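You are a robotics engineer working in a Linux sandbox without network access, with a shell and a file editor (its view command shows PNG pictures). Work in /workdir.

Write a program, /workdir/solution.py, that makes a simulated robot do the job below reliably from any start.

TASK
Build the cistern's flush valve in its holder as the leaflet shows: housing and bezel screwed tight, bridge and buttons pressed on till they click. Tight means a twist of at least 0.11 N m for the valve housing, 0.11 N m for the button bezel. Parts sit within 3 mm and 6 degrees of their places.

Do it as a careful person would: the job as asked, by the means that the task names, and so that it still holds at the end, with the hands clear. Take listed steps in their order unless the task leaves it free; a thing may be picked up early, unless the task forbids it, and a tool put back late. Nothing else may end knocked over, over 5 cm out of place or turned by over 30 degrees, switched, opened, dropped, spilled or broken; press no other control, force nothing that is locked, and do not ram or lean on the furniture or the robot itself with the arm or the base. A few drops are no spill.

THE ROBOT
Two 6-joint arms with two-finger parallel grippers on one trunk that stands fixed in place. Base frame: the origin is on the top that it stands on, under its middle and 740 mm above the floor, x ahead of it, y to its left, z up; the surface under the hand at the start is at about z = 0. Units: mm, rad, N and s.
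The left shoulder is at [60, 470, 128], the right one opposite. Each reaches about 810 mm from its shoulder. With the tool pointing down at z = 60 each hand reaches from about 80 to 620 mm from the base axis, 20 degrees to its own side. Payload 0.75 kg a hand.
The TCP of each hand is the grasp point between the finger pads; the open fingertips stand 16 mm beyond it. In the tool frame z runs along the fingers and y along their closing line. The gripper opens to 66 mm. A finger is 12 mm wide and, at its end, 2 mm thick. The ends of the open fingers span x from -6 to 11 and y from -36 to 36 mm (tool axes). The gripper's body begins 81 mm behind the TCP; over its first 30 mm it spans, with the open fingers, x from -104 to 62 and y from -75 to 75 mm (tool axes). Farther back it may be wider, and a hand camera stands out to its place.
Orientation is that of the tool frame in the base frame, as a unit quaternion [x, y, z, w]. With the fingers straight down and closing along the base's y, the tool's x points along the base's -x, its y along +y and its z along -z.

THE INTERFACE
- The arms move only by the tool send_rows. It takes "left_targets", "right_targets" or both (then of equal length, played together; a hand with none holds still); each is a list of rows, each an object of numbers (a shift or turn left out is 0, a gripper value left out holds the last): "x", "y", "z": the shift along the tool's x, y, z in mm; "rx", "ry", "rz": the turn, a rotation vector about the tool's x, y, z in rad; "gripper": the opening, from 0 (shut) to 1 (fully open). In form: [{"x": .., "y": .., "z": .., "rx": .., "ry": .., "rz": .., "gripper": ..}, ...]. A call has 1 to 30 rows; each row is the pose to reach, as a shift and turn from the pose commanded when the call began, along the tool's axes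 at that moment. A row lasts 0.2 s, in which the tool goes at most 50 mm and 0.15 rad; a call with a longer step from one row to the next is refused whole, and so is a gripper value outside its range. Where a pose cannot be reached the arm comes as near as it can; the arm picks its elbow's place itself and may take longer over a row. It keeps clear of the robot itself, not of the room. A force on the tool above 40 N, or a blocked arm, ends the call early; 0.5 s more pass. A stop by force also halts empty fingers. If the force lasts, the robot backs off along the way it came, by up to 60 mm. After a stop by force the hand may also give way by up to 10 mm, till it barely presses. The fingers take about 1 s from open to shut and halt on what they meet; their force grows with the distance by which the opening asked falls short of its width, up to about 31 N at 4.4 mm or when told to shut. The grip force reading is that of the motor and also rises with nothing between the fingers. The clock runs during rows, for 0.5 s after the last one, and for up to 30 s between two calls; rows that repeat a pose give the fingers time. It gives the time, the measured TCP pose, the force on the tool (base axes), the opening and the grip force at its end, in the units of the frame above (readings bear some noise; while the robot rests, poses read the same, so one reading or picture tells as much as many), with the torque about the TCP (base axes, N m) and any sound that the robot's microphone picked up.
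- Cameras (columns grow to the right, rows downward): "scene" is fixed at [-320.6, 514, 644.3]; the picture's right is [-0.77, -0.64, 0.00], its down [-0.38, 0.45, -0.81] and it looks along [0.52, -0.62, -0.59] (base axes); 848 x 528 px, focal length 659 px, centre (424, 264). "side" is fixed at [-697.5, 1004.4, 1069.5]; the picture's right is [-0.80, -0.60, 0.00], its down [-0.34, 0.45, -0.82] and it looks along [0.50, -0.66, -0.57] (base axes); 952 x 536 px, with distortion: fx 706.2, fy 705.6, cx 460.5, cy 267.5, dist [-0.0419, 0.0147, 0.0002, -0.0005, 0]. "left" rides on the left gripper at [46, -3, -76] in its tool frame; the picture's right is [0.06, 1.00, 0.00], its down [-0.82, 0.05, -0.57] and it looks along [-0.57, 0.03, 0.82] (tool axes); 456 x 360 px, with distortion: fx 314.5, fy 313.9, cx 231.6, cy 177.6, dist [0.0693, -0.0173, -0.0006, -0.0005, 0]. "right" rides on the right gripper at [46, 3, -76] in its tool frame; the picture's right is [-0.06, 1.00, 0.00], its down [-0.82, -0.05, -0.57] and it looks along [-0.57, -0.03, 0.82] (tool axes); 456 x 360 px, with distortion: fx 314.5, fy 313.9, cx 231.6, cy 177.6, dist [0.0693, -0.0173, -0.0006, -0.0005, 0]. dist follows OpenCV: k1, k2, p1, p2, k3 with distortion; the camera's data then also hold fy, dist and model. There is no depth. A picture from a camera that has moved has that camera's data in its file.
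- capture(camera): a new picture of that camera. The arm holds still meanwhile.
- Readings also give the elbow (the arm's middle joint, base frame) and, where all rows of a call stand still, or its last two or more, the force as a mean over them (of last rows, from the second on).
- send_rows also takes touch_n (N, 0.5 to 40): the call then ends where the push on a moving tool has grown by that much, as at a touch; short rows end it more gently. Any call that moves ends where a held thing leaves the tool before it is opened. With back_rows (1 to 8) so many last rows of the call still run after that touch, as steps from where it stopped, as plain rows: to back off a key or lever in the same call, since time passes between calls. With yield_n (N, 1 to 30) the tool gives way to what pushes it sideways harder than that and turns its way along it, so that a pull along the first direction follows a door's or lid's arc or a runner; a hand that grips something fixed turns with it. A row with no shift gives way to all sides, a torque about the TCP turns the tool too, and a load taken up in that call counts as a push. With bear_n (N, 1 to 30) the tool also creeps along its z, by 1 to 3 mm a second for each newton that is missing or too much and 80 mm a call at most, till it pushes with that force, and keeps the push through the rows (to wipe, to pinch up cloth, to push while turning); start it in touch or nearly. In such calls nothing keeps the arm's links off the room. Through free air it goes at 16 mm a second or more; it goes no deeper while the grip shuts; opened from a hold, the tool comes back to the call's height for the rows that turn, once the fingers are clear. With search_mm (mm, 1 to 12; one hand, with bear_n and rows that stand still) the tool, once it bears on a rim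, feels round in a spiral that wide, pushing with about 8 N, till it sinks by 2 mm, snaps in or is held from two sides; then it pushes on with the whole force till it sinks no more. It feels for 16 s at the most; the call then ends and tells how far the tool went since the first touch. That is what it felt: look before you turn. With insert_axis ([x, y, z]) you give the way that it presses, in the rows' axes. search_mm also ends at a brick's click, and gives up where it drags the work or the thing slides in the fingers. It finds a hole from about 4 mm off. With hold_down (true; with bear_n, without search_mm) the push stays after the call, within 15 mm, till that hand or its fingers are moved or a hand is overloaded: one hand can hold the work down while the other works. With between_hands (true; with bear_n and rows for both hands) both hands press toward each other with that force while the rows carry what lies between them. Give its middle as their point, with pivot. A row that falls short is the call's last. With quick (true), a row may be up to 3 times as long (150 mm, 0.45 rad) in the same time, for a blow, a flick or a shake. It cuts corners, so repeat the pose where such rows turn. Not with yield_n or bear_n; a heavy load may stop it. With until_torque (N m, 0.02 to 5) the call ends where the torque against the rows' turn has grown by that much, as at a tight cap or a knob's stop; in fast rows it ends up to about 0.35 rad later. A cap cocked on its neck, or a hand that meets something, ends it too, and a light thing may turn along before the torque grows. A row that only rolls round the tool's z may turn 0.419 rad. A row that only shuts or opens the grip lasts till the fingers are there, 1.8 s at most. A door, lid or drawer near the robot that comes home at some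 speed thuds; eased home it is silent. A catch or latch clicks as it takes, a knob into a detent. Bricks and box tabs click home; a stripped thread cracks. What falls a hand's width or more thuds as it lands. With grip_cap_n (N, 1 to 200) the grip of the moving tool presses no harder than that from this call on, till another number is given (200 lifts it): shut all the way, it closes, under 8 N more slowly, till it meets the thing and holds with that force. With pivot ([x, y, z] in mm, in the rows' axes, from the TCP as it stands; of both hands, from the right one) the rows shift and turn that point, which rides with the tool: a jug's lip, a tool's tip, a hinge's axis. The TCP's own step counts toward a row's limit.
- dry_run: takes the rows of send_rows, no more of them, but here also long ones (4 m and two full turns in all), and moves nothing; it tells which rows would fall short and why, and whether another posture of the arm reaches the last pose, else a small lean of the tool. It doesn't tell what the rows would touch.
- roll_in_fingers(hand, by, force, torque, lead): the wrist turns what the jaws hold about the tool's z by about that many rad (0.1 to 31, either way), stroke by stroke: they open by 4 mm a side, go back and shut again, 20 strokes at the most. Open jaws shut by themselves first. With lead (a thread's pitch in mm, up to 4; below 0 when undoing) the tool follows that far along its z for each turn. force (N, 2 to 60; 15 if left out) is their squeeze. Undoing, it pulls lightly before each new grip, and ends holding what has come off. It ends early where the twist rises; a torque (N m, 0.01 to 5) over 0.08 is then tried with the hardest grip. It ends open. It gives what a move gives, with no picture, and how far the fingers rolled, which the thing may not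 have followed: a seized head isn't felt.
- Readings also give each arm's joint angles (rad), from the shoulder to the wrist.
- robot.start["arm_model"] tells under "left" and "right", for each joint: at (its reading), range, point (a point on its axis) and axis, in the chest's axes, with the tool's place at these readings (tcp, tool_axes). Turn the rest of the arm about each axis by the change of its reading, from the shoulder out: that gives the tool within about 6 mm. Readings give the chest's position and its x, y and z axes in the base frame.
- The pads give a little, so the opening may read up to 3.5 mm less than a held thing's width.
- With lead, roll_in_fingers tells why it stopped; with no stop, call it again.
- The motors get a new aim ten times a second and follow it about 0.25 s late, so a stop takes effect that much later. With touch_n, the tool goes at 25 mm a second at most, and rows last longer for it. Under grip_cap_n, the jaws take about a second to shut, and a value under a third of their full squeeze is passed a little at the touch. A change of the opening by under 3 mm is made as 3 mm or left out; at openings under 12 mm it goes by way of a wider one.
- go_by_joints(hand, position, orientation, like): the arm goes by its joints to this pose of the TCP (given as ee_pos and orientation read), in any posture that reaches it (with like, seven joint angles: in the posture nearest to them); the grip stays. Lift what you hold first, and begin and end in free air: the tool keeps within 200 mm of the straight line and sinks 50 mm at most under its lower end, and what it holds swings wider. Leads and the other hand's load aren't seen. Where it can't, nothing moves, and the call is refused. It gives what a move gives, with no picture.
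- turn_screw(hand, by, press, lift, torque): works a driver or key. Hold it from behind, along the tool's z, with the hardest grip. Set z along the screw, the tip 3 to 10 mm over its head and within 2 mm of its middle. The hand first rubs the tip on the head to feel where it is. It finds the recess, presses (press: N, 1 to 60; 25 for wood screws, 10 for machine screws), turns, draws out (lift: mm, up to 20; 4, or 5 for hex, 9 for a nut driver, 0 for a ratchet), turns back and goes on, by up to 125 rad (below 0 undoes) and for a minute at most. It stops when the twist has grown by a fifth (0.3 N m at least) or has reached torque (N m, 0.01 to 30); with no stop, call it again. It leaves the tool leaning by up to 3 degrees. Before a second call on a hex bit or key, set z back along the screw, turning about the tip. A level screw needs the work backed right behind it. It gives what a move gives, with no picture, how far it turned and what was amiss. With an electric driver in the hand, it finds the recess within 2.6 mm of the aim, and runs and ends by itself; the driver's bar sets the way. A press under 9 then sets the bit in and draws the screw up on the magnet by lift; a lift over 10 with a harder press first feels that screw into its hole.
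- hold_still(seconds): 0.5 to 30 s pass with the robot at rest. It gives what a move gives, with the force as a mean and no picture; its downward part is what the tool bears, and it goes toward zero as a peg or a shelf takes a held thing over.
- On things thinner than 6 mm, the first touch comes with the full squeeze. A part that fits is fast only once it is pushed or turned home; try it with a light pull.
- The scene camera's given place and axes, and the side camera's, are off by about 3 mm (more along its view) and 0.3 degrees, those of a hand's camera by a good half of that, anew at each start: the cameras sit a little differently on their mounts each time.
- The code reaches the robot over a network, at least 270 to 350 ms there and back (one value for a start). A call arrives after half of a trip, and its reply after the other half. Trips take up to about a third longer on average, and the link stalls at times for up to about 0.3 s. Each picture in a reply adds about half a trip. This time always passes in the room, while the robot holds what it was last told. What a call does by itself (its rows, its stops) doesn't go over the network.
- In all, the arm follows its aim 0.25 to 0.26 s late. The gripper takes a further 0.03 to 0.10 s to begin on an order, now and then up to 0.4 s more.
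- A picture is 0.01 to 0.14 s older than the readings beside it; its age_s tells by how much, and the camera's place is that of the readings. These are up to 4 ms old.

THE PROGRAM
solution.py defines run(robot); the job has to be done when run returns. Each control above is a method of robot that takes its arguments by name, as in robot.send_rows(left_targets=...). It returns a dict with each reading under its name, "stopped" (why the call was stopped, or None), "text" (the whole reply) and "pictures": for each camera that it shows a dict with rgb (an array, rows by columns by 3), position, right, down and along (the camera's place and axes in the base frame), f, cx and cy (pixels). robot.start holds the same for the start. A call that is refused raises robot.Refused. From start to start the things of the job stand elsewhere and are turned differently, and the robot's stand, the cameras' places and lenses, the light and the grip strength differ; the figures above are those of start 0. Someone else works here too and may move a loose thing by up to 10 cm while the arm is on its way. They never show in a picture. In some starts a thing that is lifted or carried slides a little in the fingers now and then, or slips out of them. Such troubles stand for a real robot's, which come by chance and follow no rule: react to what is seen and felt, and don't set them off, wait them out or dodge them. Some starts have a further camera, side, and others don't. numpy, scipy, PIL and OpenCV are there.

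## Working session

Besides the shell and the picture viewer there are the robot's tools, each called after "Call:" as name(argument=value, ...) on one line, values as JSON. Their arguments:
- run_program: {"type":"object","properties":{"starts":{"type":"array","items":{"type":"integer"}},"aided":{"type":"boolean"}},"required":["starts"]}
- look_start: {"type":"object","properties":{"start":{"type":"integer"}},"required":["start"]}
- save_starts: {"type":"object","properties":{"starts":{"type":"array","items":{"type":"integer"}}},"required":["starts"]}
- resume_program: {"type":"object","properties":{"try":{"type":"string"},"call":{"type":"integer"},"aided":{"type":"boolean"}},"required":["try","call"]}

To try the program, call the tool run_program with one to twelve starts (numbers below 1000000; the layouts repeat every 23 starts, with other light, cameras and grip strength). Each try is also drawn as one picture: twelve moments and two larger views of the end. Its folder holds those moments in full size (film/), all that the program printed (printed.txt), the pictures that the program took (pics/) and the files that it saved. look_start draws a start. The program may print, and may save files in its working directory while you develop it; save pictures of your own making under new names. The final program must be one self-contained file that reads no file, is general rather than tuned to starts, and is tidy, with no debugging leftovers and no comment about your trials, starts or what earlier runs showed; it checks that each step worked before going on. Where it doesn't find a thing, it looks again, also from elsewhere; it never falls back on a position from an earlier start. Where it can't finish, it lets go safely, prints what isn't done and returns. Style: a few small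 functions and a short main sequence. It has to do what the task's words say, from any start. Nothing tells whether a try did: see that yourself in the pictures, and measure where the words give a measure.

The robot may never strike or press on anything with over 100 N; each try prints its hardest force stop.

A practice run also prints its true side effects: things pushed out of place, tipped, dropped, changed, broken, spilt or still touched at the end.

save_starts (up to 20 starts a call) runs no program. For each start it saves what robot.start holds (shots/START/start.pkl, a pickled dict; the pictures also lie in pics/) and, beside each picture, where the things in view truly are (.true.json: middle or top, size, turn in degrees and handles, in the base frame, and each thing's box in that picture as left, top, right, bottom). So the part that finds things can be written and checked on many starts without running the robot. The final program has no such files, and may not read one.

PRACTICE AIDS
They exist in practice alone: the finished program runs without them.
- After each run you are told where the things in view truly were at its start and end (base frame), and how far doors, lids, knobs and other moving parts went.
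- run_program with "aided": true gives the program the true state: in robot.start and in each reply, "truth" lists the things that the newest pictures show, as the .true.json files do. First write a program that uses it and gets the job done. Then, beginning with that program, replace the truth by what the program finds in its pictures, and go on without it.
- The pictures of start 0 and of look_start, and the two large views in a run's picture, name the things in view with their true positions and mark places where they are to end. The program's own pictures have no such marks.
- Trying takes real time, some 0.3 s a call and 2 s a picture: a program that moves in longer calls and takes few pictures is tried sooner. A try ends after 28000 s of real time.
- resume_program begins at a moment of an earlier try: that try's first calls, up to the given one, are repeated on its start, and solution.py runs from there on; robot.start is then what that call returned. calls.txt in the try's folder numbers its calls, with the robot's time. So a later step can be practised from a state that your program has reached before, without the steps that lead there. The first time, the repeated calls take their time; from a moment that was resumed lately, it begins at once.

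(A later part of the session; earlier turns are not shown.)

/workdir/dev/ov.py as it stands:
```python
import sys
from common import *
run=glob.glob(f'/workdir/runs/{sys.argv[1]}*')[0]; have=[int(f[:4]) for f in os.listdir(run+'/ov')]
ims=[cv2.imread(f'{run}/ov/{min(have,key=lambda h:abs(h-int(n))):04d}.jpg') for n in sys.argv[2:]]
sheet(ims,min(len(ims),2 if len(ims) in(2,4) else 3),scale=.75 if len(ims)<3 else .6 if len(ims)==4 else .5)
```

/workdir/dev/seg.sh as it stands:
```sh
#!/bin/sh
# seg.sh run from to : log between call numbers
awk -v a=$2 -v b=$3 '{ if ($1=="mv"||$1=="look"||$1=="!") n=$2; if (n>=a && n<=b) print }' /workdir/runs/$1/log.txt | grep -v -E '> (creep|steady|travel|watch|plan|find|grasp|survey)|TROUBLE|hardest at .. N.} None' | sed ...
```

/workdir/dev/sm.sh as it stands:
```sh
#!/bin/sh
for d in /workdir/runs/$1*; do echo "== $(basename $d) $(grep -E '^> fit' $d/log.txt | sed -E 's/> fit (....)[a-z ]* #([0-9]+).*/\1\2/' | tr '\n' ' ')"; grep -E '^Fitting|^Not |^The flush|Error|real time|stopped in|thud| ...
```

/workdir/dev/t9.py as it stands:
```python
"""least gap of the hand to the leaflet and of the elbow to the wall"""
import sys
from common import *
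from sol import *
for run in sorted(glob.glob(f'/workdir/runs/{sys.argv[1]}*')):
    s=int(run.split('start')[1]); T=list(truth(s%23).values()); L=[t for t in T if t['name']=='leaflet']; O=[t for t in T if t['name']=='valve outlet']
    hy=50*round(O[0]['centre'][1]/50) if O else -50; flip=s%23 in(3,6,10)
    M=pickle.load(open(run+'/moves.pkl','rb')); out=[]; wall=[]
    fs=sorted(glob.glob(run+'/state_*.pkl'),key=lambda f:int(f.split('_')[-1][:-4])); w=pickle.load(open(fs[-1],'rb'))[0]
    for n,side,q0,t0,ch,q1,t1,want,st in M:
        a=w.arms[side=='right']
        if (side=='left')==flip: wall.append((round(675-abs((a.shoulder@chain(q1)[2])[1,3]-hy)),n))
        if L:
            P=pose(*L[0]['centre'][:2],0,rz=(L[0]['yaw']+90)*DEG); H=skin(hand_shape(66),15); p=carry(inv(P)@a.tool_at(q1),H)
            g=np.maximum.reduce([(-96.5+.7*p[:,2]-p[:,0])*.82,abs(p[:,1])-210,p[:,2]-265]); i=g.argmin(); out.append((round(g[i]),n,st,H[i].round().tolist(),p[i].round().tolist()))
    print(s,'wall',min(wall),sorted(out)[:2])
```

Call:
run_program(starts=[102,92,94,105,106,111,112,113], aided=true)

```text
start 102: the program ran to its end; ended at 1623 s after 1271 calls; force stops 0; side effects: none; picture: runs/033_start102/film.png
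truly, at the start (base frame, mm): rubber seal middle [217.0, -239.0, 9.0], turned 96.0 degrees; valve piston middle [297.0, -185.0, 44.0], turned 88.0 degrees; overflow tube middle [130.0, 142.0, 63.0], turned 90.0 degrees; float middle [132.0, -269.0, 18.0], turned 120.0 degrees; stop collar middle [192.0, -372.0, 7.0], turned 67.0 degrees; push rod middle [130.0, 52.0, 30.0], turned 90.0 degrees; push rod middle [130.0, 92.0, 30.0], turned 90.0 degrees; valve housing middle [267.0, -392.0, 55.0], turned 112.0 degrees; valve bridge middle [302.0, 100.0, 17.0], turned 89.0 degrees; button bezel middle [34.0, 259.0, 22.0], turned 72.0 degrees; large flush button middle [177.0, 228.0, 11.0], turned 92.0 degrees; small flush button middle [252.0, 193.0, 11.0], turned 100.0 degrees; valve outlet middle [170.0, -94.0, 81.0], turned 90.0 degrees
truly, at the end (base frame, mm): rubber seal middle [169.0, -100.0, 47.0], turned 92.0 degrees; valve piston middle [169.0, -100.0, 100.0], turned 114.0 degrees; overflow tube middle [172.0, -46.0, 93.0], turned 72.0 degrees; float middle [165.0, -151.0, 96.0], turned 131.0 degrees; stop collar middle [165.0, -152.0, 121.0], turned 109.0 degrees; push rod middle [168.0, -110.0, 174.0], turned 73.0 degrees; push rod middle [169.0, -90.0, 174.0], turned 26.0 degrees; valve housing middle [169.0, -100.0, 93.0], turned 140.0 degrees; valve bridge middle [169.0, -95.0, 157.0], turned 86.0 degrees; button bezel middle [169.0, -100.0, 184.0], turned 108.0 degrees; large flush button middle [169.0, -91.0, 207.0], turned 85.0 degrees; small flush button middle [168.0, -112.0, 207.0], turned 84.0 degrees; valve outlet middle [169.0, -95.0, 81.0], turned 86.0 degrees

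start 92: the program ran to its end; ended at 1288 s after 874 calls; force stops 0; side effects: none; picture: runs/033_start92/film.png
truly, at the start (base frame, mm): rubber seal middle [89.0, 183.0, 9.0], turned -86.0 degrees; valve piston middle [-16.0, 140.0, 44.0], turned -103.0 degrees; overflow tube middle [170.0, -242.0, 63.0], turned -90.0 degrees; float middle [198.0, 109.0, 18.0], turned -89.0 degrees; stop collar middle [167.0, 282.0, 7.0], turned -62.0 degrees; push rod middle [170.0, -152.0, 30.0], turned -90.0 degrees; push rod middle [170.0, -192.0, 30.0], turned -90.0 degrees; valve housing middle [76.0, 263.0, 55.0], turned -92.0 degrees; valve bridge middle [71.0, -193.0, 17.0], turned -82.0 degrees; button bezel middle [244.0, -350.0, 22.0], turned -86.0 degrees; large flush button middle [-43.0, -236.0, 11.0], turned -56.0 degrees; small flush button middle [162.0, -386.0, 11.0], turned -129.0 degrees; leaflet middle [452.0, 127.0, 133.0], turned -74.0 degrees; valve outlet middle [130.0, -6.0, 81.0], turned -90.0 degrees
truly, at the end (base frame, mm): rubber seal middle [131.0, 1.0, 47.0], turned -34.0 degrees; valve piston middle [131.0, 0.0, 100.0], turned -59.0 degrees; overflow tube middle [129.0, -53.0, 93.0], turned -62.0 degrees; float middle [134.0, 52.0, 96.0], turned -113.0 degrees; stop collar middle [134.0, 52.0, 121.0], turned -122.0 degrees; push rod middle [132.0, 10.0, 174.0], turned -82.0 degrees; push rod middle [131.0, -10.0, 174.0], turned -59.0 degrees; valve housing middle [131.0, 0.0, 93.0], turned -95.0 degrees; valve bridge middle [131.0, -4.0, 157.0], turned -93.0 degrees; button bezel middle [131.0, 0.0, 184.0], turned -8.0 degrees; large flush button middle [131.0, -9.0, 207.0], turned -96.0 degrees; small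 flush button middle [132.0, 12.0, 207.0], turned -96.0 degrees; leaflet middle [452.0, 127.0, 133.0], turned -74.0 degrees; valve outlet middle [131.0, -5.0, 81.0], turned -93.0 degrees

start 94: the program ran to its end; ended at 1509 s after 1177 calls; force stops 0; side effects: none; picture: runs/033_start94/film.png
truly, at the start (base frame, mm): rubber seal middle [117.0, 111.0, 9.0], turned -64.0 degrees; valve piston middle [18.0, 129.0, 44.0], turned -98.0 degrees; overflow tube middle [170.0, -242.0, 63.0], turned -90.0 degrees; float middle [144.0, 185.0, 18.0], turned -92.0 degrees; push rod middle [170.0, -152.0, 30.0], turned -90.0 degrees; push rod middle [170.0, -192.0, 30.0], turned -90.0 degrees; valve housing middle [99.0, 257.0, 55.0], turned -81.0 degrees; valve bridge middle [56.0, -170.0, 17.0], turned -89.0 degrees; button bezel middle [228.0, -310.0, 22.0], turned -52.0 degrees; large flush button middle [29.0, -281.0, 11.0], turned -76.0 degrees; small flush button middle [45.0, -348.0, 11.0], turned -128.0 degrees; leaflet middle [356.0, 2.0, 133.0], turned -93.0 degrees; valve outlet middle [130.0, -5.0, 81.0], turned -90.0 degrees
truly, at the end (base frame, mm): rubber seal middle [130.0, -1.0, 47.0], turned 102.0 degrees; valve piston middle [131.0, -1.0, 100.0], turned -111.0 degrees; overflow tube middle [133.0, -55.0, 93.0], turned -59.0 degrees; float middle [129.0, 51.0, 96.0], turned -110.0 degrees; stop collar middle [129.0, 51.0, 121.0], turned -140.0 degrees; push rod middle [131.0, -10.0, 174.0], turned -78.0 degrees; push rod middle [130.0, 9.0, 174.0], turned -77.0 degrees; valve housing middle [130.0, -1.0, 93.0], turned -76.0 degrees; valve bridge middle [131.0, -5.0, 157.0], turned -88.0 degrees; button bezel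 middle [130.0, -1.0, 184.0], turned -35.0 degrees; large flush button middle [131.0, -10.0, 207.0], turned -86.0 degrees; small flush button middle [130.0, 11.0, 207.0], turned -88.0 degrees; valve outlet middle [131.0, -6.0, 81.0], turned -88.0 degrees; leaflet middle [356.0, 2.0, 133.0], turned -93.0 degrees

start 105: the program ran to its end; ended at 1287 s after 883 calls; force stops 0; side effects: none; picture: runs/033_start105/film.png
truly, at the start (base frame, mm): rubber seal middle [175.0, 146.0, 9.0], turned -79.0 degrees; valve piston middle [100.0, 181.0, 44.0], turned -91.0 degrees; overflow tube middle [170.0, -242.0, 63.0], turned -90.0 degrees; float middle [305.0, 212.0, 18.0], turned -73.0 degrees; stop collar middle [272.0, 328.0, 7.0], turned -88.0 degrees; push rod middle [170.0, -152.0, 30.0], turned -90.0 degrees; push rod middle [170.0, -192.0, 30.0], turned -90.0 degrees; valve housing middle [40.0, 315.0, 55.0], turned -80.0 degrees; valve bridge middle [-6.0, -159.0, 17.0], turned -85.0 degrees; button bezel middle [216.0, -362.0, 22.0], turned -118.0 degrees; large flush button middle [86.0, -173.0, 11.0], turned -90.0 degrees; small flush button middle [100.0, -339.0, 11.0], turned -75.0 degrees; leaflet middle [386.0, -121.0, 133.0], turned -95.0 degrees; valve outlet middle [130.0, -6.0, 81.0], turned -90.0 degrees
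truly, at the end (base frame, mm): rubber seal middle [131.0, 1.0, 47.0], turned -83.0 degrees; valve piston middle [131.0, 0.0, 100.0], turned -90.0 degrees; overflow tube middle [128.0, -53.0, 93.0], turned -63.0 degrees; float middle [134.0, 52.0, 96.0], turned -153.0 degrees; stop collar middle [134.0, 52.0, 121.0], turned -93.0 degrees; push rod middle [132.0, 10.0, 174.0], turned -94.0 degrees; push rod middle [131.0, -10.0, 174.0], turned -61.0 degrees; valve housing middle [131.0, 0.0, 93.0], turned -45.0 degrees; valve bridge middle [131.0, -5.0, 157.0], turned -94.0 degrees; button bezel middle [131.0, 0.0, 184.0], turned -89.0 degrees; large flush button middle [130.0, -9.0, 207.0], turned -93.0 degrees; small flush button middle [132.0, 12.0, 207.0], turned -93.0 degrees; leaflet middle [386.0, -121.0, 133.0], turned -95.0 degrees; valve outlet middle [131.0, -5.0, 81.0], turned -93.0 degrees

start 106: the program ran to its end; ended at 1132 s after 702 calls; force stops 0; side effects: none; picture: runs/033_start106/film.png
truly, at the start (base frame, mm): rubber seal middle [143.0, 101.0, 9.0], turned -66.0 degrees; valve piston middle [-13.0, 90.0, 44.0], turned -65.0 degrees; overflow tube middle [170.0, -292.0, 63.0], turned -90.0 degrees; float middle [227.0, 128.0, 18.0], turned -101.0 degrees; stop collar middle [242.0, 269.0, 7.0], turned -81.0 degrees; push rod middle [170.0, -202.0, 30.0], turned -90.0 degrees; push rod middle [170.0, -242.0, 30.0], turned -90.0 degrees; valve housing middle [75.0, 198.0, 55.0], turned -119.0 degrees; valve bridge middle [28.0, -175.0, 17.0], turned -97.0 degrees; button bezel middle [229.0, -371.0, 22.0], turned -66.0 degrees; large flush button middle [-15.0, -286.0, 11.0], turned -106.0 degrees; small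 flush button middle [78.0, -309.0, 11.0], turned -91.0 degrees
truly, at the end (base frame, mm): rubber seal middle [131.0, -50.0, 47.0], turned -71.0 degrees; valve piston middle [131.0, -51.0, 100.0], turned 80.0 degrees; overflow tube middle [128.0, -104.0, 93.0], turned -64.0 degrees; float middle [135.0, 2.0, 96.0], turned -119.0 degrees; stop collar middle [135.0, 1.0, 121.0], turned -101.0 degrees; push rod middle [130.0, -60.0, 174.0], turned -82.0 degrees; push rod middle [132.0, -40.0, 174.0], turned -82.0 degrees; valve housing middle [131.0, -50.0, 93.0], turned -124.0 degrees; valve bridge middle [131.0, -55.0, 157.0], turned -94.0 degrees; button bezel middle [131.0, -50.0, 184.0], turned -8.0 degrees; large flush button middle [130.0, -60.0, 207.0], turned -94.0 degrees; small flush button middle [132.0, -38.0, 207.0], turned -92.0 degrees; valve outlet middle [131.0, -56.0, 81.0], turned -94.0 degrees

start 111: the program ran to its end; ended at 1259 s after 820 calls; force stops 0; side effects: none; picture: runs/033_start111/film.png
truly, at the start (base frame, mm): rubber seal middle [128.0, 124.0, 9.0], turned -77.0 degrees; valve piston middle [-25.0, 141.0, 44.0], turned -66.0 degrees; overflow tube middle [170.0, -242.0, 63.0], turned -90.0 degrees; float middle [165.0, 186.0, 18.0], turned -95.0 degrees; stop collar middle [81.0, 349.0, 7.0], turned -103.0 degrees; push rod middle [170.0, -152.0, 30.0], turned -90.0 degrees; push rod middle [170.0, -192.0, 30.0], turned -90.0 degrees; valve housing middle [57.0, 254.0, 55.0], turned -102.0 degrees; valve bridge middle [-5.0, -132.0, 17.0], turned -66.0 degrees; button bezel middle [151.0, -353.0, 22.0], turned -57.0 degrees; large flush button middle [57.0, -271.0, 11.0], turned -99.0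 degrees; small flush button middle [4.0, -337.0, 11.0], turned -124.0 degrees; leaflet middle [388.0, 99.0, 133.0], turned -104.0 degrees; valve outlet middle [130.0, -5.0, 81.0], turned -90.0 degrees
truly, at the end (base frame, mm): rubber seal middle [131.0, -1.0, 47.0], turned -93.0 degrees; valve piston middle [131.0, -1.0, 100.0], turned 1.0 degrees; overflow tube middle [129.0, -54.0, 93.0], turned -63.0 degrees; float middle [133.0, 51.0, 96.0], turned -112.0 degrees; stop collar middle [133.0, 51.0, 121.0], turned -118.0 degrees; push rod middle [132.0, 9.0, 174.0], turned -89.0 degrees; push rod middle [131.0, -11.0, 174.0], turned -59.0 degrees; valve housing middle [131.0, -1.0, 93.0], turned -85.0 degrees; valve bridge middle [131.0, -5.0, 157.0], turned -93.0 degrees; button bezel middle [131.0, -1.0, 184.0], turned -27.0 degrees; large flush button middle [131.0, -10.0, 207.0], turned -93.0 degrees; small flush button middle [132.0, 12.0, 207.0], turned -96.0 degrees; leaflet middle [388.0, 99.0, 133.0], turned -104.0 degrees; valve outlet middle [131.0, -6.0, 81.0], turned -92.0 degrees

start 112: the program ran to its end; ended at 1205 s after 754 calls; force stops 0; side effects: none; picture: runs/033_start112/film.png
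truly, at the start (base frame, mm): rubber seal middle [171.0, 60.0, 9.0], turned -115.0 degrees; valve piston middle [52.0, 96.0, 44.0], turned -101.0 degrees; overflow tube middle [170.0, -292.0, 63.0], turned -90.0 degrees; float middle [123.0, 157.0, 18.0], turned -104.0 degrees; stop collar middle [110.0, 318.0, 7.0], turned -98.0 degrees; push rod middle [170.0, -202.0, 30.0], turned -90.0 degrees; push rod middle [170.0, -242.0, 30.0], turned -90.0 degrees; valve housing middle [23.0, 262.0, 55.0], turned -111.0 degrees; valve bridge middle [9.0, -145.0, 17.0], turned -69.0 degrees; button bezel middle [227.0, -413.0, 22.0], turned -101.0 degrees; large flush button middle [89.0, -266.0, 11.0], turned -99.0 degrees; small flush button middle [83.0, -315.0, 11.0], turned -121.0 degrees
truly, at the end (base frame, mm): rubber seal middle [131.0, -50.0, 47.0], turned -116.0 degrees; valve piston middle [131.0, -51.0, 100.0], turned -90.0 degrees; overflow tube middle [128.0, -104.0, 93.0], turned -63.0 degrees; float middle [135.0, 2.0, 96.0], turned -116.0 degrees; stop collar middle [135.0, 2.0, 121.0], turned -117.0 degrees; push rod middle [132.0, -40.0, 174.0], turned -82.0 degrees; valve housing middle [131.0, -50.0, 93.0], turned -82.0 degrees; valve bridge middle [131.0, -55.0, 157.0], turned -93.0 degrees; button bezel middle [131.0, -50.0, 184.0], turned -45.0 degrees; large flush button middle [131.0, -59.0, 207.0], turned -93.0 degrees; small flush button middle [132.0, -38.0, 207.0], turned -91.0 degrees; valve outlet middle [131.0, -56.0, 81.0], turned -94.0 degrees

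start 113: the program ran to its end; ended at 1350 s after 1097 calls; force stops 0; side effects: none; picture: runs/033_start113/film.png
truly, at the start (base frame, mm): rubber seal middle [88.0, 199.0, 9.0], turned -113.0 degrees; valve piston middle [-26.0, 121.0, 44.0], turned -102.0 degrees; overflow tube middle [170.0, -192.0, 63.0], turned -90.0 degrees; float middle [155.0, 187.0, 18.0], turned -87.0 degrees; stop collar middle [26.0, 333.0, 7.0], turned -112.0 degrees; push rod middle [170.0, -102.0, 30.0], turned -90.0 degrees; push rod middle [170.0, -142.0, 30.0], turned -90.0 degrees; valve housing middle [88.0, 317.0, 55.0], turned -97.0 degrees; valve bridge middle [69.0, -133.0, 17.0], turned -94.0 degrees; button bezel middle [139.0, -295.0, 22.0], turned -97.0 degrees; large flush button middle [-35.0, -176.0, 11.0], turned -51.0 degrees; small flush button middle [-29.0, -339.0, 11.0], turned -117.0 degrees; leaflet middle [374.0, -22.0, 133.0], turned -80.0 degrees; valve outlet middle [130.0, 45.0, 81.0], turned -90.0 degrees
truly, at the end (base frame, mm): rubber seal middle [131.0, 51.0, 47.0], turned -85.0 degrees; valve piston middle [131.0, 50.0, 100.0], turned -32.0 degrees; overflow tube middle [128.0, -3.0, 93.0], turned -63.0 degrees; float middle [134.0, 102.0, 96.0], turned -116.0 degrees; stop collar middle [134.0, 102.0, 121.0], turned -111.0 degrees; push rod middle [131.0, 40.0, 174.0], turned -81.0 degrees; push rod middle [132.0, 61.0, 174.0], turned -86.0 degrees; valve housing middle [131.0, 50.0, 93.0], turned -108.0 degrees; valve bridge middle [131.0, 46.0, 157.0], turned -93.0 degrees; button bezel middle [131.0, 50.0, 184.0], turned -79.0 degrees; large flush button middle [130.0, 41.0, 207.0], turned -93.0 degrees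; small flush button middle [132.0, 62.0, 207.0], turned -91.0 degrees; valve outlet middle [131.0, 45.0, 81.0], turned -93.0 degrees; leaflet middle [374.0, -22.0, 133.0], turned -80.0 degrees
```

```bash
cd /workdir/dev && sh sm.sh 033; python t9.py 033 | cut -c1-60;  for r in ../runs/033*; do echo -n "$(grep -c "robot's body" $r/log.txt) "; done
```

```text
== 033_start102 seal36 pist75 hous105 hous116 tube259 floa295 coll345 brid410 brid433 brid462 firs524 seco559 beze591 smal820 larg1029 
 1 Fitting the housing: the housing is not where it was.
 1 Fitting the bridge: the fingers have missed the bridge.
 1 Fitting the bridge: the bridge is not where it was.
 1 The flush valve is built.
 1 real time 2323 cpu 154
== 033_start105 seal36 pist76 hous107 tube231 floa265 coll303 brid350 firs397 seco429 beze460 smal598 smal766 larg830 
 1 Fitting the small button: the small button is not where it was.
 1 The flush valve is built.
 1 real time 1942 cpu 113
== 033_start106 seal36 pist78 hous111 tube232 floa268 coll307 brid340 firs389 seco428 beze458 smal595 larg642 
 1 The flush valve is built.
 1 real time 1827 cpu 115
== 033_start111 seal36 pist75 hous105 tube227 floa261 coll300 brid336 firs383 seco413 beze444 smal582 smal708 larg767 
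 1 Fitting the small button: the small button is not where it was.
 1 The flush valve is built.
 1 real time 1957 cpu 121
== 033_start112 seal36 seal48 pist97 hous130 tube265 floa298 coll338 brid387 firs438 seco470 beze501 smal647 larg696 
 1 Fitting the seal: the seal is not where it was.
 1 The flush valve is built.
 1 real time 1874 cpu 103
== 033_start113 seal36 pist80 hous111 tube232 floa264 coll302 brid363 firs416 seco446 beze479 smal622 larg1049 
 1 The flush valve is built.
 1 real time 2076 cpu 109
== 033_start92 seal36 pist77 hous107 tube236 floa268 coll308 brid351 brid374 firs427 seco457 beze488 smal632 larg821 
 1 Fitting the bridge: the bridge has slipped out of the fingers.
 1 The flush valve is built.
 1 real time 1931 cpu 121
== 033_start94 seal36 pist80 hous113 tube246 floa280 coll319 brid392 firs440 seco471 beze502 smal652 smal1069 larg1122 
 1 Fitting the small button: the small button does not sit in its place.
 1 The flush valve is built.
 1 real time 2194 cpu 129
102 wall (20, 7) []
105 wall (79, 266) [(35, 473, 'grasp', [-106.0, -22.0, -81.0
106 wall (75, 269) [(46, 278, 'creep', [-2.0, 38.0, 16.0], [
111 wall (76, 262) [(60, 391, 'creep', [-28.0, -60.0, -54.0]
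112 wall (75, 299) []
113 wall (40, 500) [(48, 276, 'grasp', [-4.0, 37.0, 16.0], [
92 wall (82, 269) [(81, 327, 'grasp', [-4.0, 37.0, 16.0], [-
94 wall (73, 1070) [(30, 515, 'creep', [-106.0, -22.0, -81.0
0 0 0 0 0 0 0 3 
```

```bash
cd /workdir/dev && sh seg.sh 033_start92 351 386 | sed 's/| low.*//' | cut -c1-140; echo; sh seg.sh 033_start102 410 440 | sed 's/| low.*//' | cut -c1-140
```

```text
 L351 r collar set - [-51.4 0.1 114.0 -0.1 0.8 0.0] true[-51 0] z[114 128] tilt 0 yaw -29 
> fit bridge #351 t=561
 chosen None ['right', (0, 165), (0, 165)]
 > take bridge #351 t=561
352l tip[-357.8 83.9 205.5] F [0 3 0] M-0.08 w66 
353r tip[-2.3 0.5 65.3] F [0 1 -0] M0.00 w65 
 L354 r bridge loose 0.63/0.7/1 [191.7 -49.4 0.8 -0.2 0.0 11.3] true[195 -50] z[0 34] tilt 0 yaw 11 
355r tip[-2.4 0.4 65.1] F [1 1 -0] M-0.03 w65 
356r tip[1.8 -0.7 52.3] F [-1 -1 0] M-0.02 w65 
357r tip[1.1 -0.2 42.0] F [0 -1 0] M-0.03 w65 
 L358 r bridge loose 0.60/0.8/1 [191.7 -49.4 0.8 -0.2 0.0 11.3] true[195 -50] z[0 34] tilt 0 yaw 11 
359r tip[1.7 -1.4 40.6] F [0 -1 -0] M0.04 w65 
360r tip[-0.1 0.1 40.4] F [1 -1 -8] M0.07 w65 
361r tip[1.8 -0.3 28.9] F [-1 -1 -1] M-0.06 w65 
362r tip[0.0 1.0 18.6] F [0 -1 -0] M-0.03 w65 
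363r tip[-0.4 -0.8 13.1] F [0 -1 0] M0.10 w65 
 L364 r bridge loose 0.54/0.8/1 [191.7 -49.4 0.8 -0.2 0.0 11.3] true[195 -50] z[0 34] tilt 0 yaw 11 
365r tip[0.1 -0.7 12.4] F [-1 1 2] M-0.09 w48 
 > bring bridge #365 t=584
366r [186.9 -49.1 49.9 0.8 0.3 10.9] F [0 1 -9] M0.07 w40 
Fitting the bridge: the bridge has slipped out of the fingers.
> recover bridge #366 t=587
367l tip[-357.0 80.2 150.0] F [1 -2 -3] M-0.08 w66 
368l tip[-357.0 80.2 150.0] F [1 -2 -3] M-0.04 w66 
369l tip[-357.3 79.7 150.3] F [0 0 -2] M-0.02 w66 
370l tip[-357.3 79.7 150.3] F [0 0 -2] M-0.01 w66 
371l tip[-357.4 79.7 181.2] F [0 -3 -6] M0.04 w66 
372r tip[0.7 0.3 12.8] F [0 1 -6] M-0.05 w40 
373r tip[0.7 0.3 12.9] F [0 -1 -6] M0.05 w53 
374r tip[-0.0 1.6 43.1] F [0 1 -7] M0.01 w53 
> fit bridge #374 t=599
375l tip[-521.3 173.5 204.8] F [0 0 -1] M-0.01 w66 
376r tip[134.9 23.0 217.5] F [1 0 -9] M-0.09 w66 
 L377 r bridge loose 0.57/0.8/1 [182.9 -50.0 0.7 -0.1 0.2 13.9] true[187 -51] z[0 34] tilt 0 yaw 13 bridge->loose
378r tip[117.7 -61.4 264.0] F [0 0 -2] M0.04 w66 
 L379 r bridge loose 0.58/1.0/0 [183.0 -49.8 0.6 -0.1 0.1 14.0] true[187 -51] z[0 34] tilt 0 yaw 13 
 chosen None ['right', (0, 165), (0, 165)]
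 > take bridge #379 t=611
380l tip[-345.0 102.0 206.9] F [-1 2 0] M0.01 w66 
381r tip[-1.0 -4.2 63.0] F [-1 -1 1] M-0.01 w66 
 L382 r bridge loose 0.62/0.8/1 [182.9 -49.7 0.6 -0.0 0.1 13.9] true[187 -51] z[0 34] tilt 0 yaw 13 
383r tip[-1.0 -4.2 62.7] F [0 -1 0] M-0.04 w66 
384r tip[-0.5 -2.1 51.6] F [-1 -1 -0] M-0.08 w66 
385r tip[0.3 -0.1 42.0] F [-1 -1 -0] M-0.08 w66 
 L386 r bridge loose 0.61/0.8/1 [182.9 -49.7 0.5 0.0 0.0 13.9] true[187 -51] z[0 34] tilt 0 yaw 13 

 L410 r collar set 0.56/0.7/1 [-51.8 0.4 114.3 -0.0 0.2 0.0] true[-52 1] z[114 128] tilt 0 yaw 22 
> fit bridge #410 t=618
 chosen None ['right', (12, -15), (12, -15)]
 > take bridge #410 t=618
411l tip[257.4 125.5 268.9] F [0 0 -11] M0.04 w65 
412r tip[0.3 -0.1 60.9] F [0 -1 1] M-0.03 w65 
 L413 r bridge loose 0.68/0.8/2 [201.0 -122.1 1.0 -0.3 0.1 2.4] true[206 -122] z[0 34] tilt 0 yaw 2 
414r tip[0.5 -0.3 61.0] F [0 0 2] M-0.03 w65 
415r tip[2.3 0.7 54.4] F [-1 -1 -1] M0.02 w65 
416r tip[1.4 1.7 37.7] F [0 -1 -2] M-0.03 w65 
 L417 r bridge loose 0.63/0.8/1 [201.0 -122.1 1.0 -0.3 0.1 2.4] true[206 -122] z[0 34] tilt 0 yaw 2 
418r tip[0.2 -1.3 37.8] F [-1 -1 -3] M-0.03 w65 
419r tip[-1.5 -1.6 34.4] F [0 -1 -2] M-0.02 w65 
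420r tip[0.6 1.2 40.0] F [1 1 -4] M0.03 w65 
421r tip[2.2 -0.1 45.0] F [0 1 0] M-0.06 w65 
422r tip[1.7 -0.1 44.0] F [-1 -1 -2] M0.04 w65 
423r tip[-1.0 1.1 31.5] F [-1 -2 1] M0.02 w65 
424r tip[0.6 -1.3 23.0] F [0 -3 2] M0.02 w65 
425r tip[0.5 -1.2 9.4] F [-1 -2 -0] M0.04 w65 
 L426 r bridge loose 0.59/0.9/2 [201.1 -122.2 1.0 -0.3 0.1 2.3] true[205 -122] z[0 34] tilt 0 yaw 2 
427r tip[0.1 -0.9 9.4] F [-1 -2 1] M-0.07 w62 
Fitting the bridge: the fingers have missed the bridge.
> recover bridge #427 t=648
428l tip[257.5 125.9 269.7] F [0 0 -3] M0.00 w65 
429l tip[257.5 125.9 269.7] F [0 1 -5] M-0.00 w65 
430l tip[257.8 125.7 296.1] F [0 0 -3] M-0.01 w65 
431r tip[0.2 -1.0 9.3] F [0 -1 0] M0.02 w62 
432r tip[0.5 -0.6 9.1] F [-2 -2 -0] M0.02 w65 
433r tip[1.8 -1.1 39.6] F [1 2 -6] M-0.06 w65 
> fit bridge #433 t=658
 chosen None ['right', (12, -15), (12, -15)]
 > take bridge #433 t=658
434l tip[260.3 124.4 263.9] F [-1 0 0] M-0.07 w65 
435r tip[-0.2 -1.0 59.6] F [0 -1 -3] M-0.01 w65 
 L436 r bridge loose 0.52/0.8/1 [202.6 -123.6 1.2 -0.2 0.1 179.2] true[207 -124] z[0 34] tilt 0 yaw -2 
437r tip[1.8 -0.3 59.4] F [0 -1 -3] M-0.03 w65 
438r tip[46.5 -15.1 39.8] F [0 2 1] M-0.00 w65 
 L439 r bridge loose 0.38/0.5/4 [201.8 -123.1 1.5 -0.1 0.2 179.2] true[205 -121] z[0 34] tilt 0 yaw -1 
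440r tip[54.0 -17.9 33.4] F [0 0 -0] M-0.01 w65 
```

```bash
cd /workdir/dev && sh seg.sh 033_start105 756 772 | sed 's/| low.*//' | cut -c1-140; echo; sh seg.sh 033_start111 698 708 | sed 's/| low.*//' | cut -c1-140; echo; sh seg.sh 033_start94 1044 1122 | sed 's/| low.*//' | cut -c1-140 | grep -v -E '^[0-9]+l tip'
```

```text
756l tip[-509.1 140.8 152.4] F [-1 5 0] M0.02 w65 
757r tip[-3.4 0.8 50.7] F [-1 1 0] M-0.01 w65 
 L758 r small button->lost
Fitting the small button: the is not where it was.
> recover #758 t=1094
759l tip[-509.0 140.6 151.4] F [0 3 -1] M-0.07 w65 
760l tip[-509.1 140.9 150.8] F [0 3 -1] M-0.02 w65 
761l tip[-509.1 140.9 150.8] F [-1 3 -1] M-0.03 w65 
762l tip[-509.1 140.9 150.8] F [0 2 -2] M-0.07 w65 
763l tip[-510.5 140.9 182.6] F [0 -4 -6] M0.02 w65 
764r tip[-3.2 0.7 50.3] F [-1 2 -2] M0.03 w65 
765r tip[-3.2 0.7 50.3] F [0 1 -1] M-0.03 w65 
766r tip[-2.6 0.0 80.9] F [1 -1 -12] M0.00 w65 
> fit #766 t=1108
767l tip[-657.2 260.5 265.2] F [0 0 -3] M-0.02 w65 
768r tip[-31.5 25.4 265.8] F [0 0 -10] M-0.00 w65 
 L769 r loose 0.65/1.0/0 [327.1 66.9 -1.0 0.3 -0.1 23.0] true[316 64] z[0 22] tilt 0 yaw 24 small button->loose
770r tip[-69.1 -126.0 262.9] F [-1 0 2] M0.05 w65 
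 L771 r loose 0.73/1.0/1 [327.2 67.2 -1.0 0.3 -0.1 23.1] true[316 64] z[0 22] tilt 0 yaw 24 
772r tip[-69.8 -125.6 262.9] F [0 0 1] M0.03 w58 
 chosen None ['right', (0, 180), (0, 180)]
 > take #786 t=1121

699l tip[-491.4 -209.3 152.2] F [-1 6 0] M-0.02 w65 
700r tip[-15.8 1.8 50.9] F [0 0 -0] M0.04 w66 
 L701 r loose 0.75/1.0/0 [286.7 -114.8 -0.5 0.1 0.1 -38.0] true[278 -109] z[0 22] tilt 0 yaw -38 
Fitting the small button: the is not where it was.
> recover #701 t=1086
702l tip[-411.3 -223.9 151.6] F [-1 5 -1] M0.04 w65 
703l tip[-411.2 -224.1 151.6] F [0 -1 -2] M0.09 w65 
704l tip[-411.2 -224.1 151.6] F [0 -1 -2] M0.08 w65 
705l tip[-411.3 -223.2 183.9] F [0 -5 -6] M0.08 w65 
706r tip[35.7 42.6 50.9] F [-1 1 -1] M0.04 w66 
707r tip[35.8 42.7 50.9] F [0 1 -1] M0.05 w66 
708r tip[35.4 41.6 82.0] F [1 0 -11] M0.00 w66 
> fit #708 t=1099

 L1044 r held 0.30/0.7/3 [205.8 -128.2 44.2 0.5 0.1 -60.1] grip[-0.8 0.0 0.9 0.0 -0.1] true[202 -123] z[45 67] tilt 0 yaw -45 
 L1045 r held 0.30/0.7/1 [205.8 -128.2 44.3 0.5 0.2 -60.1] grip[-0.8 0.0 0.9 0.0 -0.1] true[202 -123] z[45 67] tilt 0 yaw -45 
1046r [-1.2 -2.0 222.0 -0.4 0.3 0.1] F [0 1 1] M0.03 w38 
 > lower #1046 t=1308
 L1047 r held 0.29/0.7/1 [-0.6 -2.4 222.1 -0.6 0.2 0.2] grip[-0.8 0.0 0.9 0.0 -0.1] true[-7 -6] z[222 245] tilt 1 yaw 16 
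 L1048 l held 0.59/0.8/1 [3.9 -2.8 223.4 0.3 1.1 0.5] grip[3.7 -0.4 2.2 -0.9 0.7] true[-7 -6] z[222 245] tilt 1 yaw 16 
1049r [0.4 0.6 218.7 0.4 0.3 0.0] F [0 -2 0] M0.01 w38 
1050r [0.2 0.6 212.8 -0.1 0.1 0.1] F [0 -2 -1] M0.07 w38 
 L1051 r held 0.31/0.7/1 [0.7 0.5 212.7 -0.3 0.1 0.1] grip[3.6 -0.3 2.1 -0.9 0.7] true[-10 -2] z[211 234] tilt 2 yaw 15 
 L1052 l held 0.54/0.8/0 [0.2 0.3 212.7 -0.1 0.3 1.3] grip[3.2 -0.5 2.1 -1.2 1.0] true[-10 -2] z[211 234] tilt 2 yaw 15 
1053r [-0.0 0.0 209.9 -0.2 0.1 0.3] F [0 -1 -1] M0.02 w38 
1054r [0.1 -0.2 201.3 -0.5 0.0 0.4] F [-1 -1 -3] M0.02 w38 
1055r [-1.2 -0.8 200.0 0.5 -0.1 -0.2] F [0 -1 1] M-0.02 w38 
1056r [-0.9 -0.8 198.2 1.6 -0.2 -0.3] F [0 -1 4] M-0.03 w38 
1057r [1.2 -1.5 198.5 1.1 0.1 0.2] F [1 1 6] M-0.06 w38 
1058r [0.3 -1.0 197.9 0.9 0.1 -0.0] F [0 1 11] M-0.10 w38 
 > let_go #1058 t=1325
1059r [1.0 -1.0 198.4 0.7 0.1 -0.2] F [-1 -1 -1] M-0.08 w38 
1060r tip[-7.1 1.7 13.9] F [0 -1 -2] M0.03 w51 
1061r tip[-7.2 2.0 42.7] F [-1 -1 1] M0.04 w51 
 > check #1061 t=1330
 L1062 l set 0.58/0.7/1 [0.2 -0.4 197.7 0.0 0.4 0.6] true[-12 -0] z[198 220] tilt 0 yaw -2 
 L1063 r set 0.55/0.9/2 [-0.3 -0.5 197.7 -0.0 -0.2 3.6] true[-12 -0] z[198 220] tilt 0 yaw -2 
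Fitting the small button: the does not sit in its place.
> recover #1063 t=1330
1067r tip[-7.4 4.2 41.3] F [0 0 -1] M0.03 w51 
1068r tip[-7.3 4.6 41.3] F [0 1 -2] M0.04 w64 
1069r tip[-6.6 6.4 67.7] F [0 2 -8] M0.06 w64 
> fit #1069 t=1343
 chosen None ['left', (0, 0), (0, 0)]
 > take #1069 t=1343
1070r tip[178.0 -27.4 52.0] F [0 -4 0] M0.03 w64 
 L1072 l loose 0.64/0.7/3 [-0.0 -0.5 198.1 0.4 -0.0 3.6] true[-12 -0] z[198 220] tilt 0 yaw -2 
 L1076 l loose 0.67/0.7/2 [0.0 -0.5 198.2 0.6 0.0 3.7] true[-12 -0] z[198 220] tilt 0 yaw -2 
 L1082 l loose 0.70/0.7/1 [0.0 -0.5 198.1 0.8 0.1 3.7] true[-12 -0] z[198 220] tilt 0 yaw -2 
 > bring #1083 t=1367
1084l [0.4 1.1 222.1 0.8 -0.4 4.0] F [0 -1 1] M-0.02 w39 
 L1085 l held 0.66/0.8/3 [0.7 1.1 221.5 2.0 0.3 10.7] grip[2.4 0.2 -0.6 -0.6 1.7] true[-11 -0] z[222 244] tilt 2 yaw 5 
1086l [-0.2 -1.0 222.9 0.1 0.2 0.1] F [0 1 -0] M-0.03 w39 
 > lower #1086 t=1372
 L1087 l held 0.66/0.8/1 [-0.1 -1.0 222.6 0.2 0.4 0.2] grip[2.5 0.0 -0.8 -0.8 1.7] true[-13 -0] z[223 245] tilt 0 yaw -5 
 L1088 r held 0.52/0.8/1 [-0.4 -1.0 223.4 -0.0 0.4 -0.5] grip[2.4 0.0 -0.3 -0.8 1.4] true[-13 -0] z[223 245] tilt 0 yaw -5 
1089l [-0.5 -0.4 218.5 -0.1 0.4 -0.6] F [0 1 -1] M0.02 w39 
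1090l [-1.1 1.4 216.3 -0.3 -0.1 -0.1] F [-1 1 -0] M-0.07 w39 
 L1091 l held 0.70/0.8/0 [-1.1 1.3 215.8 0.1 -0.2 0.2] grip[2.3 0.1 -0.5 -0.7 1.7] true[-14 3] z[215 238] tilt 1 yaw -5 
 L1092 r held 0.53/0.8/1 [-1.2 1.3 216.1 -0.0 -0.2 -0.0] grip[2.3 0.1 -0.3 -0.6 1.6] true[-14 3] z[215 238] tilt 1 yaw -5 
1093l [-0.1 -0.9 213.9 -0.1 -0.2 0.1] F [0 1 -0] M-0.02 w39 
1094l [0.7 -1.9 212.7 -0.4 0.3 0.1] F [0 1 -1] M0.02 w39 
1095l [0.5 -0.5 209.4 -0.2 0.0 -0.3] F [0 0 -2] M0.02 w39 
1096l [0.2 0.6 203.2 0.2 -0.2 0.0] F [-1 1 -0] M-0.03 w39 
1097l [0.3 -0.2 198.0 -0.4 0.0 0.1] F [0 1 1] M0.05 w39 
1098l [0.2 -0.1 198.1 -0.9 -0.1 0.0] F [0 2 4] M-0.01 w39 
1099l [0.4 -0.1 197.9 -1.3 -0.3 -0.1] F [-1 0 9] M-0.02 w39 
1100l [0.1 -0.1 197.9 -1.3 -0.4 -0.0] F [-1 0 13] M-0.04 w39 
 > let_go #1100 t=1392
1101l [-0.3 -0.2 198.2 -1.1 -0.4 -0.1] F [0 1 -1] M-0.01 w39 
 > check #1103 t=1397
 L1104 l set 0.73/0.7/2 [0.8 -0.2 197.8 1.2 0.7 2.7] true[-11 -0] z[198 220] tilt 0 yaw 0 
 L1105 r set 0.44/0.8/1 [0.9 -0.2 197.6 0.8 0.6 0.6] true[-11 -0] z[198 220] tilt 0 yaw 0 
 > press #1105 t=1397
 ! 1116 send_rows {'heard': 'snap'} None
 > check #1120 t=1423
 L1121 l set 0.75/0.5/0 [0.7 -0.1 196.4 0.8 0.8 0.6] true[-11 -0] z[196 218] tilt 0 yaw 0 
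 L1122 r set 0.49/0.7/0 [0.8 -0.0 196.4 0.6 0.7 0.7] true[-11 -0] z[196 218] tilt 0 yaw 0 
> fit #1122 t=1423
```

```bash
cd /workdir/dev && sh seg.sh 033_start94 653 1045 | sed 's/| low.*//' | cut -c1-140 | grep -v -E '^[0-9]+l tip' | awk '!/tip\[-?[0-9]{3}/' ; grep chosen ../runs/033_start94/log.txt | tail -4; python ov.py 033_start94 1041 1044
```

```text
 chosen [ -10. -200. 0. 0. -0. -154.1] ['right', (20, -125), (20, -90)] 17.3 -12 -35 -8
 > take #996 t=1227
 ! 998 send_rows {'right hand out of reach, approached as far as the arm can': "row 21 (row 21: the arm would meet the robot's body; short b
998r tip[-9.3 -3.9 86.5] F [0 0 1] M-0.01 w66 
 L999 r loose 0.73/0.9/2 [361.6 -69.8 -0.7 0.3 0.1 -34.2] true[353 -62] z[0 22] tilt 0 yaw -34 
1000r tip[-8.3 -3.9 86.1] F [0 0 -1] M0.01 w44 
 ! 1001 send_rows {'right hand out of reach, approached as far as the arm can': "row 1 (row 1: the arm would meet the robot's body; short by
1001r tip[-8.5 -4.6 85.3] F [0 0 -0] M-0.05 w44 
1002r tip[-10.3 -4.0 86.8] F [-1 0 -3] M-0.04 w44 
 ! 1003 send_rows {'right hand out of reach, approached as far as the arm can': "row 1 (row 1: the arm would meet the robot's body; short by
1003r tip[-9.8 -3.5 86.0] F [0 0 -0] M-0.02 w44 
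1004r tip[-12.0 -4.5 88.0] F [0 0 -10] M0.03 w44 
1005r tip[-11.1 -4.7 77.9] F [0 0 -0] M0.03 w44 
1006r tip[-11.3 -4.6 66.2] F [-1 0 -0] M-0.06 w44 
1007r tip[-11.5 -3.6 56.0] F [0 1 0] M0.06 w44 
1008r tip[-11.7 -4.5 44.3] F [0 1 0] M0.02 w44 
1009r tip[-10.3 -5.0 33.3] F [1 0 -2] M0.08 w44 
1010r tip[-10.9 -4.3 30.0] F [0 0 -0] M-0.05 w44 
 L1011 r loose 0.68/0.9/1 [361.6 -69.7 -0.7 0.4 0.1 -34.7] true[353 -62] z[0 22] tilt 0 yaw -34 
1012r tip[-11.9 -4.6 19.2] F [0 0 -2] M0.03 w44 
1013r tip[-11.7 -5.2 14.0] F [0 0 -1] M0.09 w44 
 L1014 r loose 0.74/0.9/1 [361.5 -69.8 -0.6 0.3 0.1 -34.6] true[353 -62] z[0 22] tilt 0 yaw -34 
1015r tip[-11.6 -4.8 13.3] F [0 1 2] M0.01 w16 
 > bring #1015 t=1258
1016r [358.7 -76.7 46.5 1.7 0.6 -69.5] F [0 0 -12] M-0.01 w16 
 L1017 r held 0.19/0.8/2 [359.4 -75.6 46.8 1.6 0.4 -69.4] grip[-0.0 4.0 1.0 0.1 -0.1] true[345 -67] z[45 72] tilt 7 yaw -68 
 L1018 r held 0.38/0.8/2 [347.4 -79.6 51.9 3.9 2.1 -67.8] grip[-0.1 -8.8 5.8 -2.7 -0.9] true[345 -67] z[45 72] tilt 7 yaw -68 
1019r [211.5 -128.4 13.5 -1.0 0.2 -60.6] F [-1 0 -0] M-0.05 w16 
 > lower #1019 t=1264
 L1020 r held 0.68/0.7/3 [212.9 -127.8 8.6 -1.7 -0.4 -60.8] grip[0.2 -7.6 0.7 -1.9 -0.8] true[207 -116] z[8 31] tilt 2 yaw -60 
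 L1021 l held - [212.8 -127.9 8.7 -1.7 -0.4 -60.8] grip[0.2 -7.6 0.6 -1.9 -0.8] true[207 -116] z[8 31] tilt 2 yaw -61 
 L1022 r held 0.72/0.7/0 [212.8 -128.0 8.3 -1.8 -0.4 -60.9] grip[0.2 -7.6 0.2 -1.8 -0.8] true[207 -116] z[8 31] tilt 2 yaw -61 
 L1023 l held - [212.8 -128.1 8.3 -1.8 -0.4 -60.9] grip[0.2 -7.6 0.2 -1.8 -0.8] true[207 -116] z[8 31] tilt 2 yaw -61 
1024r [208.5 -128.9 4.2 -0.4 -0.2 -60.3] F [0 0 -1] M-0.02 w16 
1025r [206.3 -129.3 3.4 0.3 0.3 -60.1] F [0 -1 -1] M0.02 w16 
1026r [206.4 -129.0 -0.6 0.2 0.1 -59.9] F [-1 3 12] M-0.01 w16 
 > let_go #1026 t=1273
1027r [206.4 -129.0 -0.6 0.2 0.1 -59.9] F [0 1 -0] M0.04 w16 
1028r tip[-12.3 0.5 13.8] F [1 -1 -3] M0.03 w29 
1029r tip[-12.5 2.5 43.6] F [0 0 -12] M0.05 w29 
 chosen None ['right', (0, 180), (0, 180)]
 > take #1029 t=1278
1031r tip[-4.2 1.6 52.1] F [0 -1 1] M0.04 w66 
 L1032 r loose 0.81/1.0/1 [206.2 -128.1 -0.3 0.3 0.0 -60.3] true[201 -118] z[0 22] tilt 0 yaw -60 
1033r tip[-3.0 1.8 52.0] F [0 0 -2] M-0.01 w59 
1034r tip[-4.0 0.6 41.0] F [0 -2 0] M-0.06 w59 
1035r tip[-4.7 -0.9 30.6] F [0 -1 -0] M-0.04 w59 
1036r tip[-6.1 0.8 27.3] F [0 -2 -0] M-0.09 w59 
 L1037 r loose 0.81/1.0/1 [206.1 -128.1 -0.4 0.3 -0.0 -60.4] true[201 -118] z[0 22] tilt 0 yaw -60 
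1038r tip[-4.4 0.6 26.9] F [0 -1 -3] M0.06 w59 
1039r tip[-4.2 3.0 15.0] F [1 -2 -0] M0.04 w59 
1040r tip[-4.4 1.0 13.0] F [1 -2 -2] M0.06 w59 
 L1041 r loose 0.82/1.0/1 [206.1 -128.1 -0.4 0.4 -0.1 -60.4] true[201 -118] z[0 22] tilt 0 yaw -60 
1042r tip[-4.2 0.9 13.1] F [0 0 -3] M-0.05 w38 
 > bring #1042 t=1299
1043r [205.6 -128.2 44.1 0.4 0.1 -60.2] F [0 2 -9] M0.08 w38 
 L1044 r held 0.30/0.7/3 [205.8 -128.2 44.2 0.5 0.1 -60.1] grip[-0.8 0.0 0.9 0.0 -0.1] true[202 -123] z[45 67] tilt 0 yaw -45 
 L1045 r held 0.30/0.7/1 [205.8 -128.2 44.3 0.5 0.2 -60.1] grip[-0.8 0.0 0.9 0.0 -0.1] true[202 -123] z[45 67] tilt 0 yaw -45 
   chosen [ -10.  -200.     0.     0.    -0.  -154.1] ['right', (20, -125), (20, -90)] 17.3 -12 -35 -8
   chosen None ['right', (0, 180), (0, 180)]
   chosen None ['left', (0, 0), (0, 0)]
   chosen None ['right', (0, 180), (0, 180)]
```

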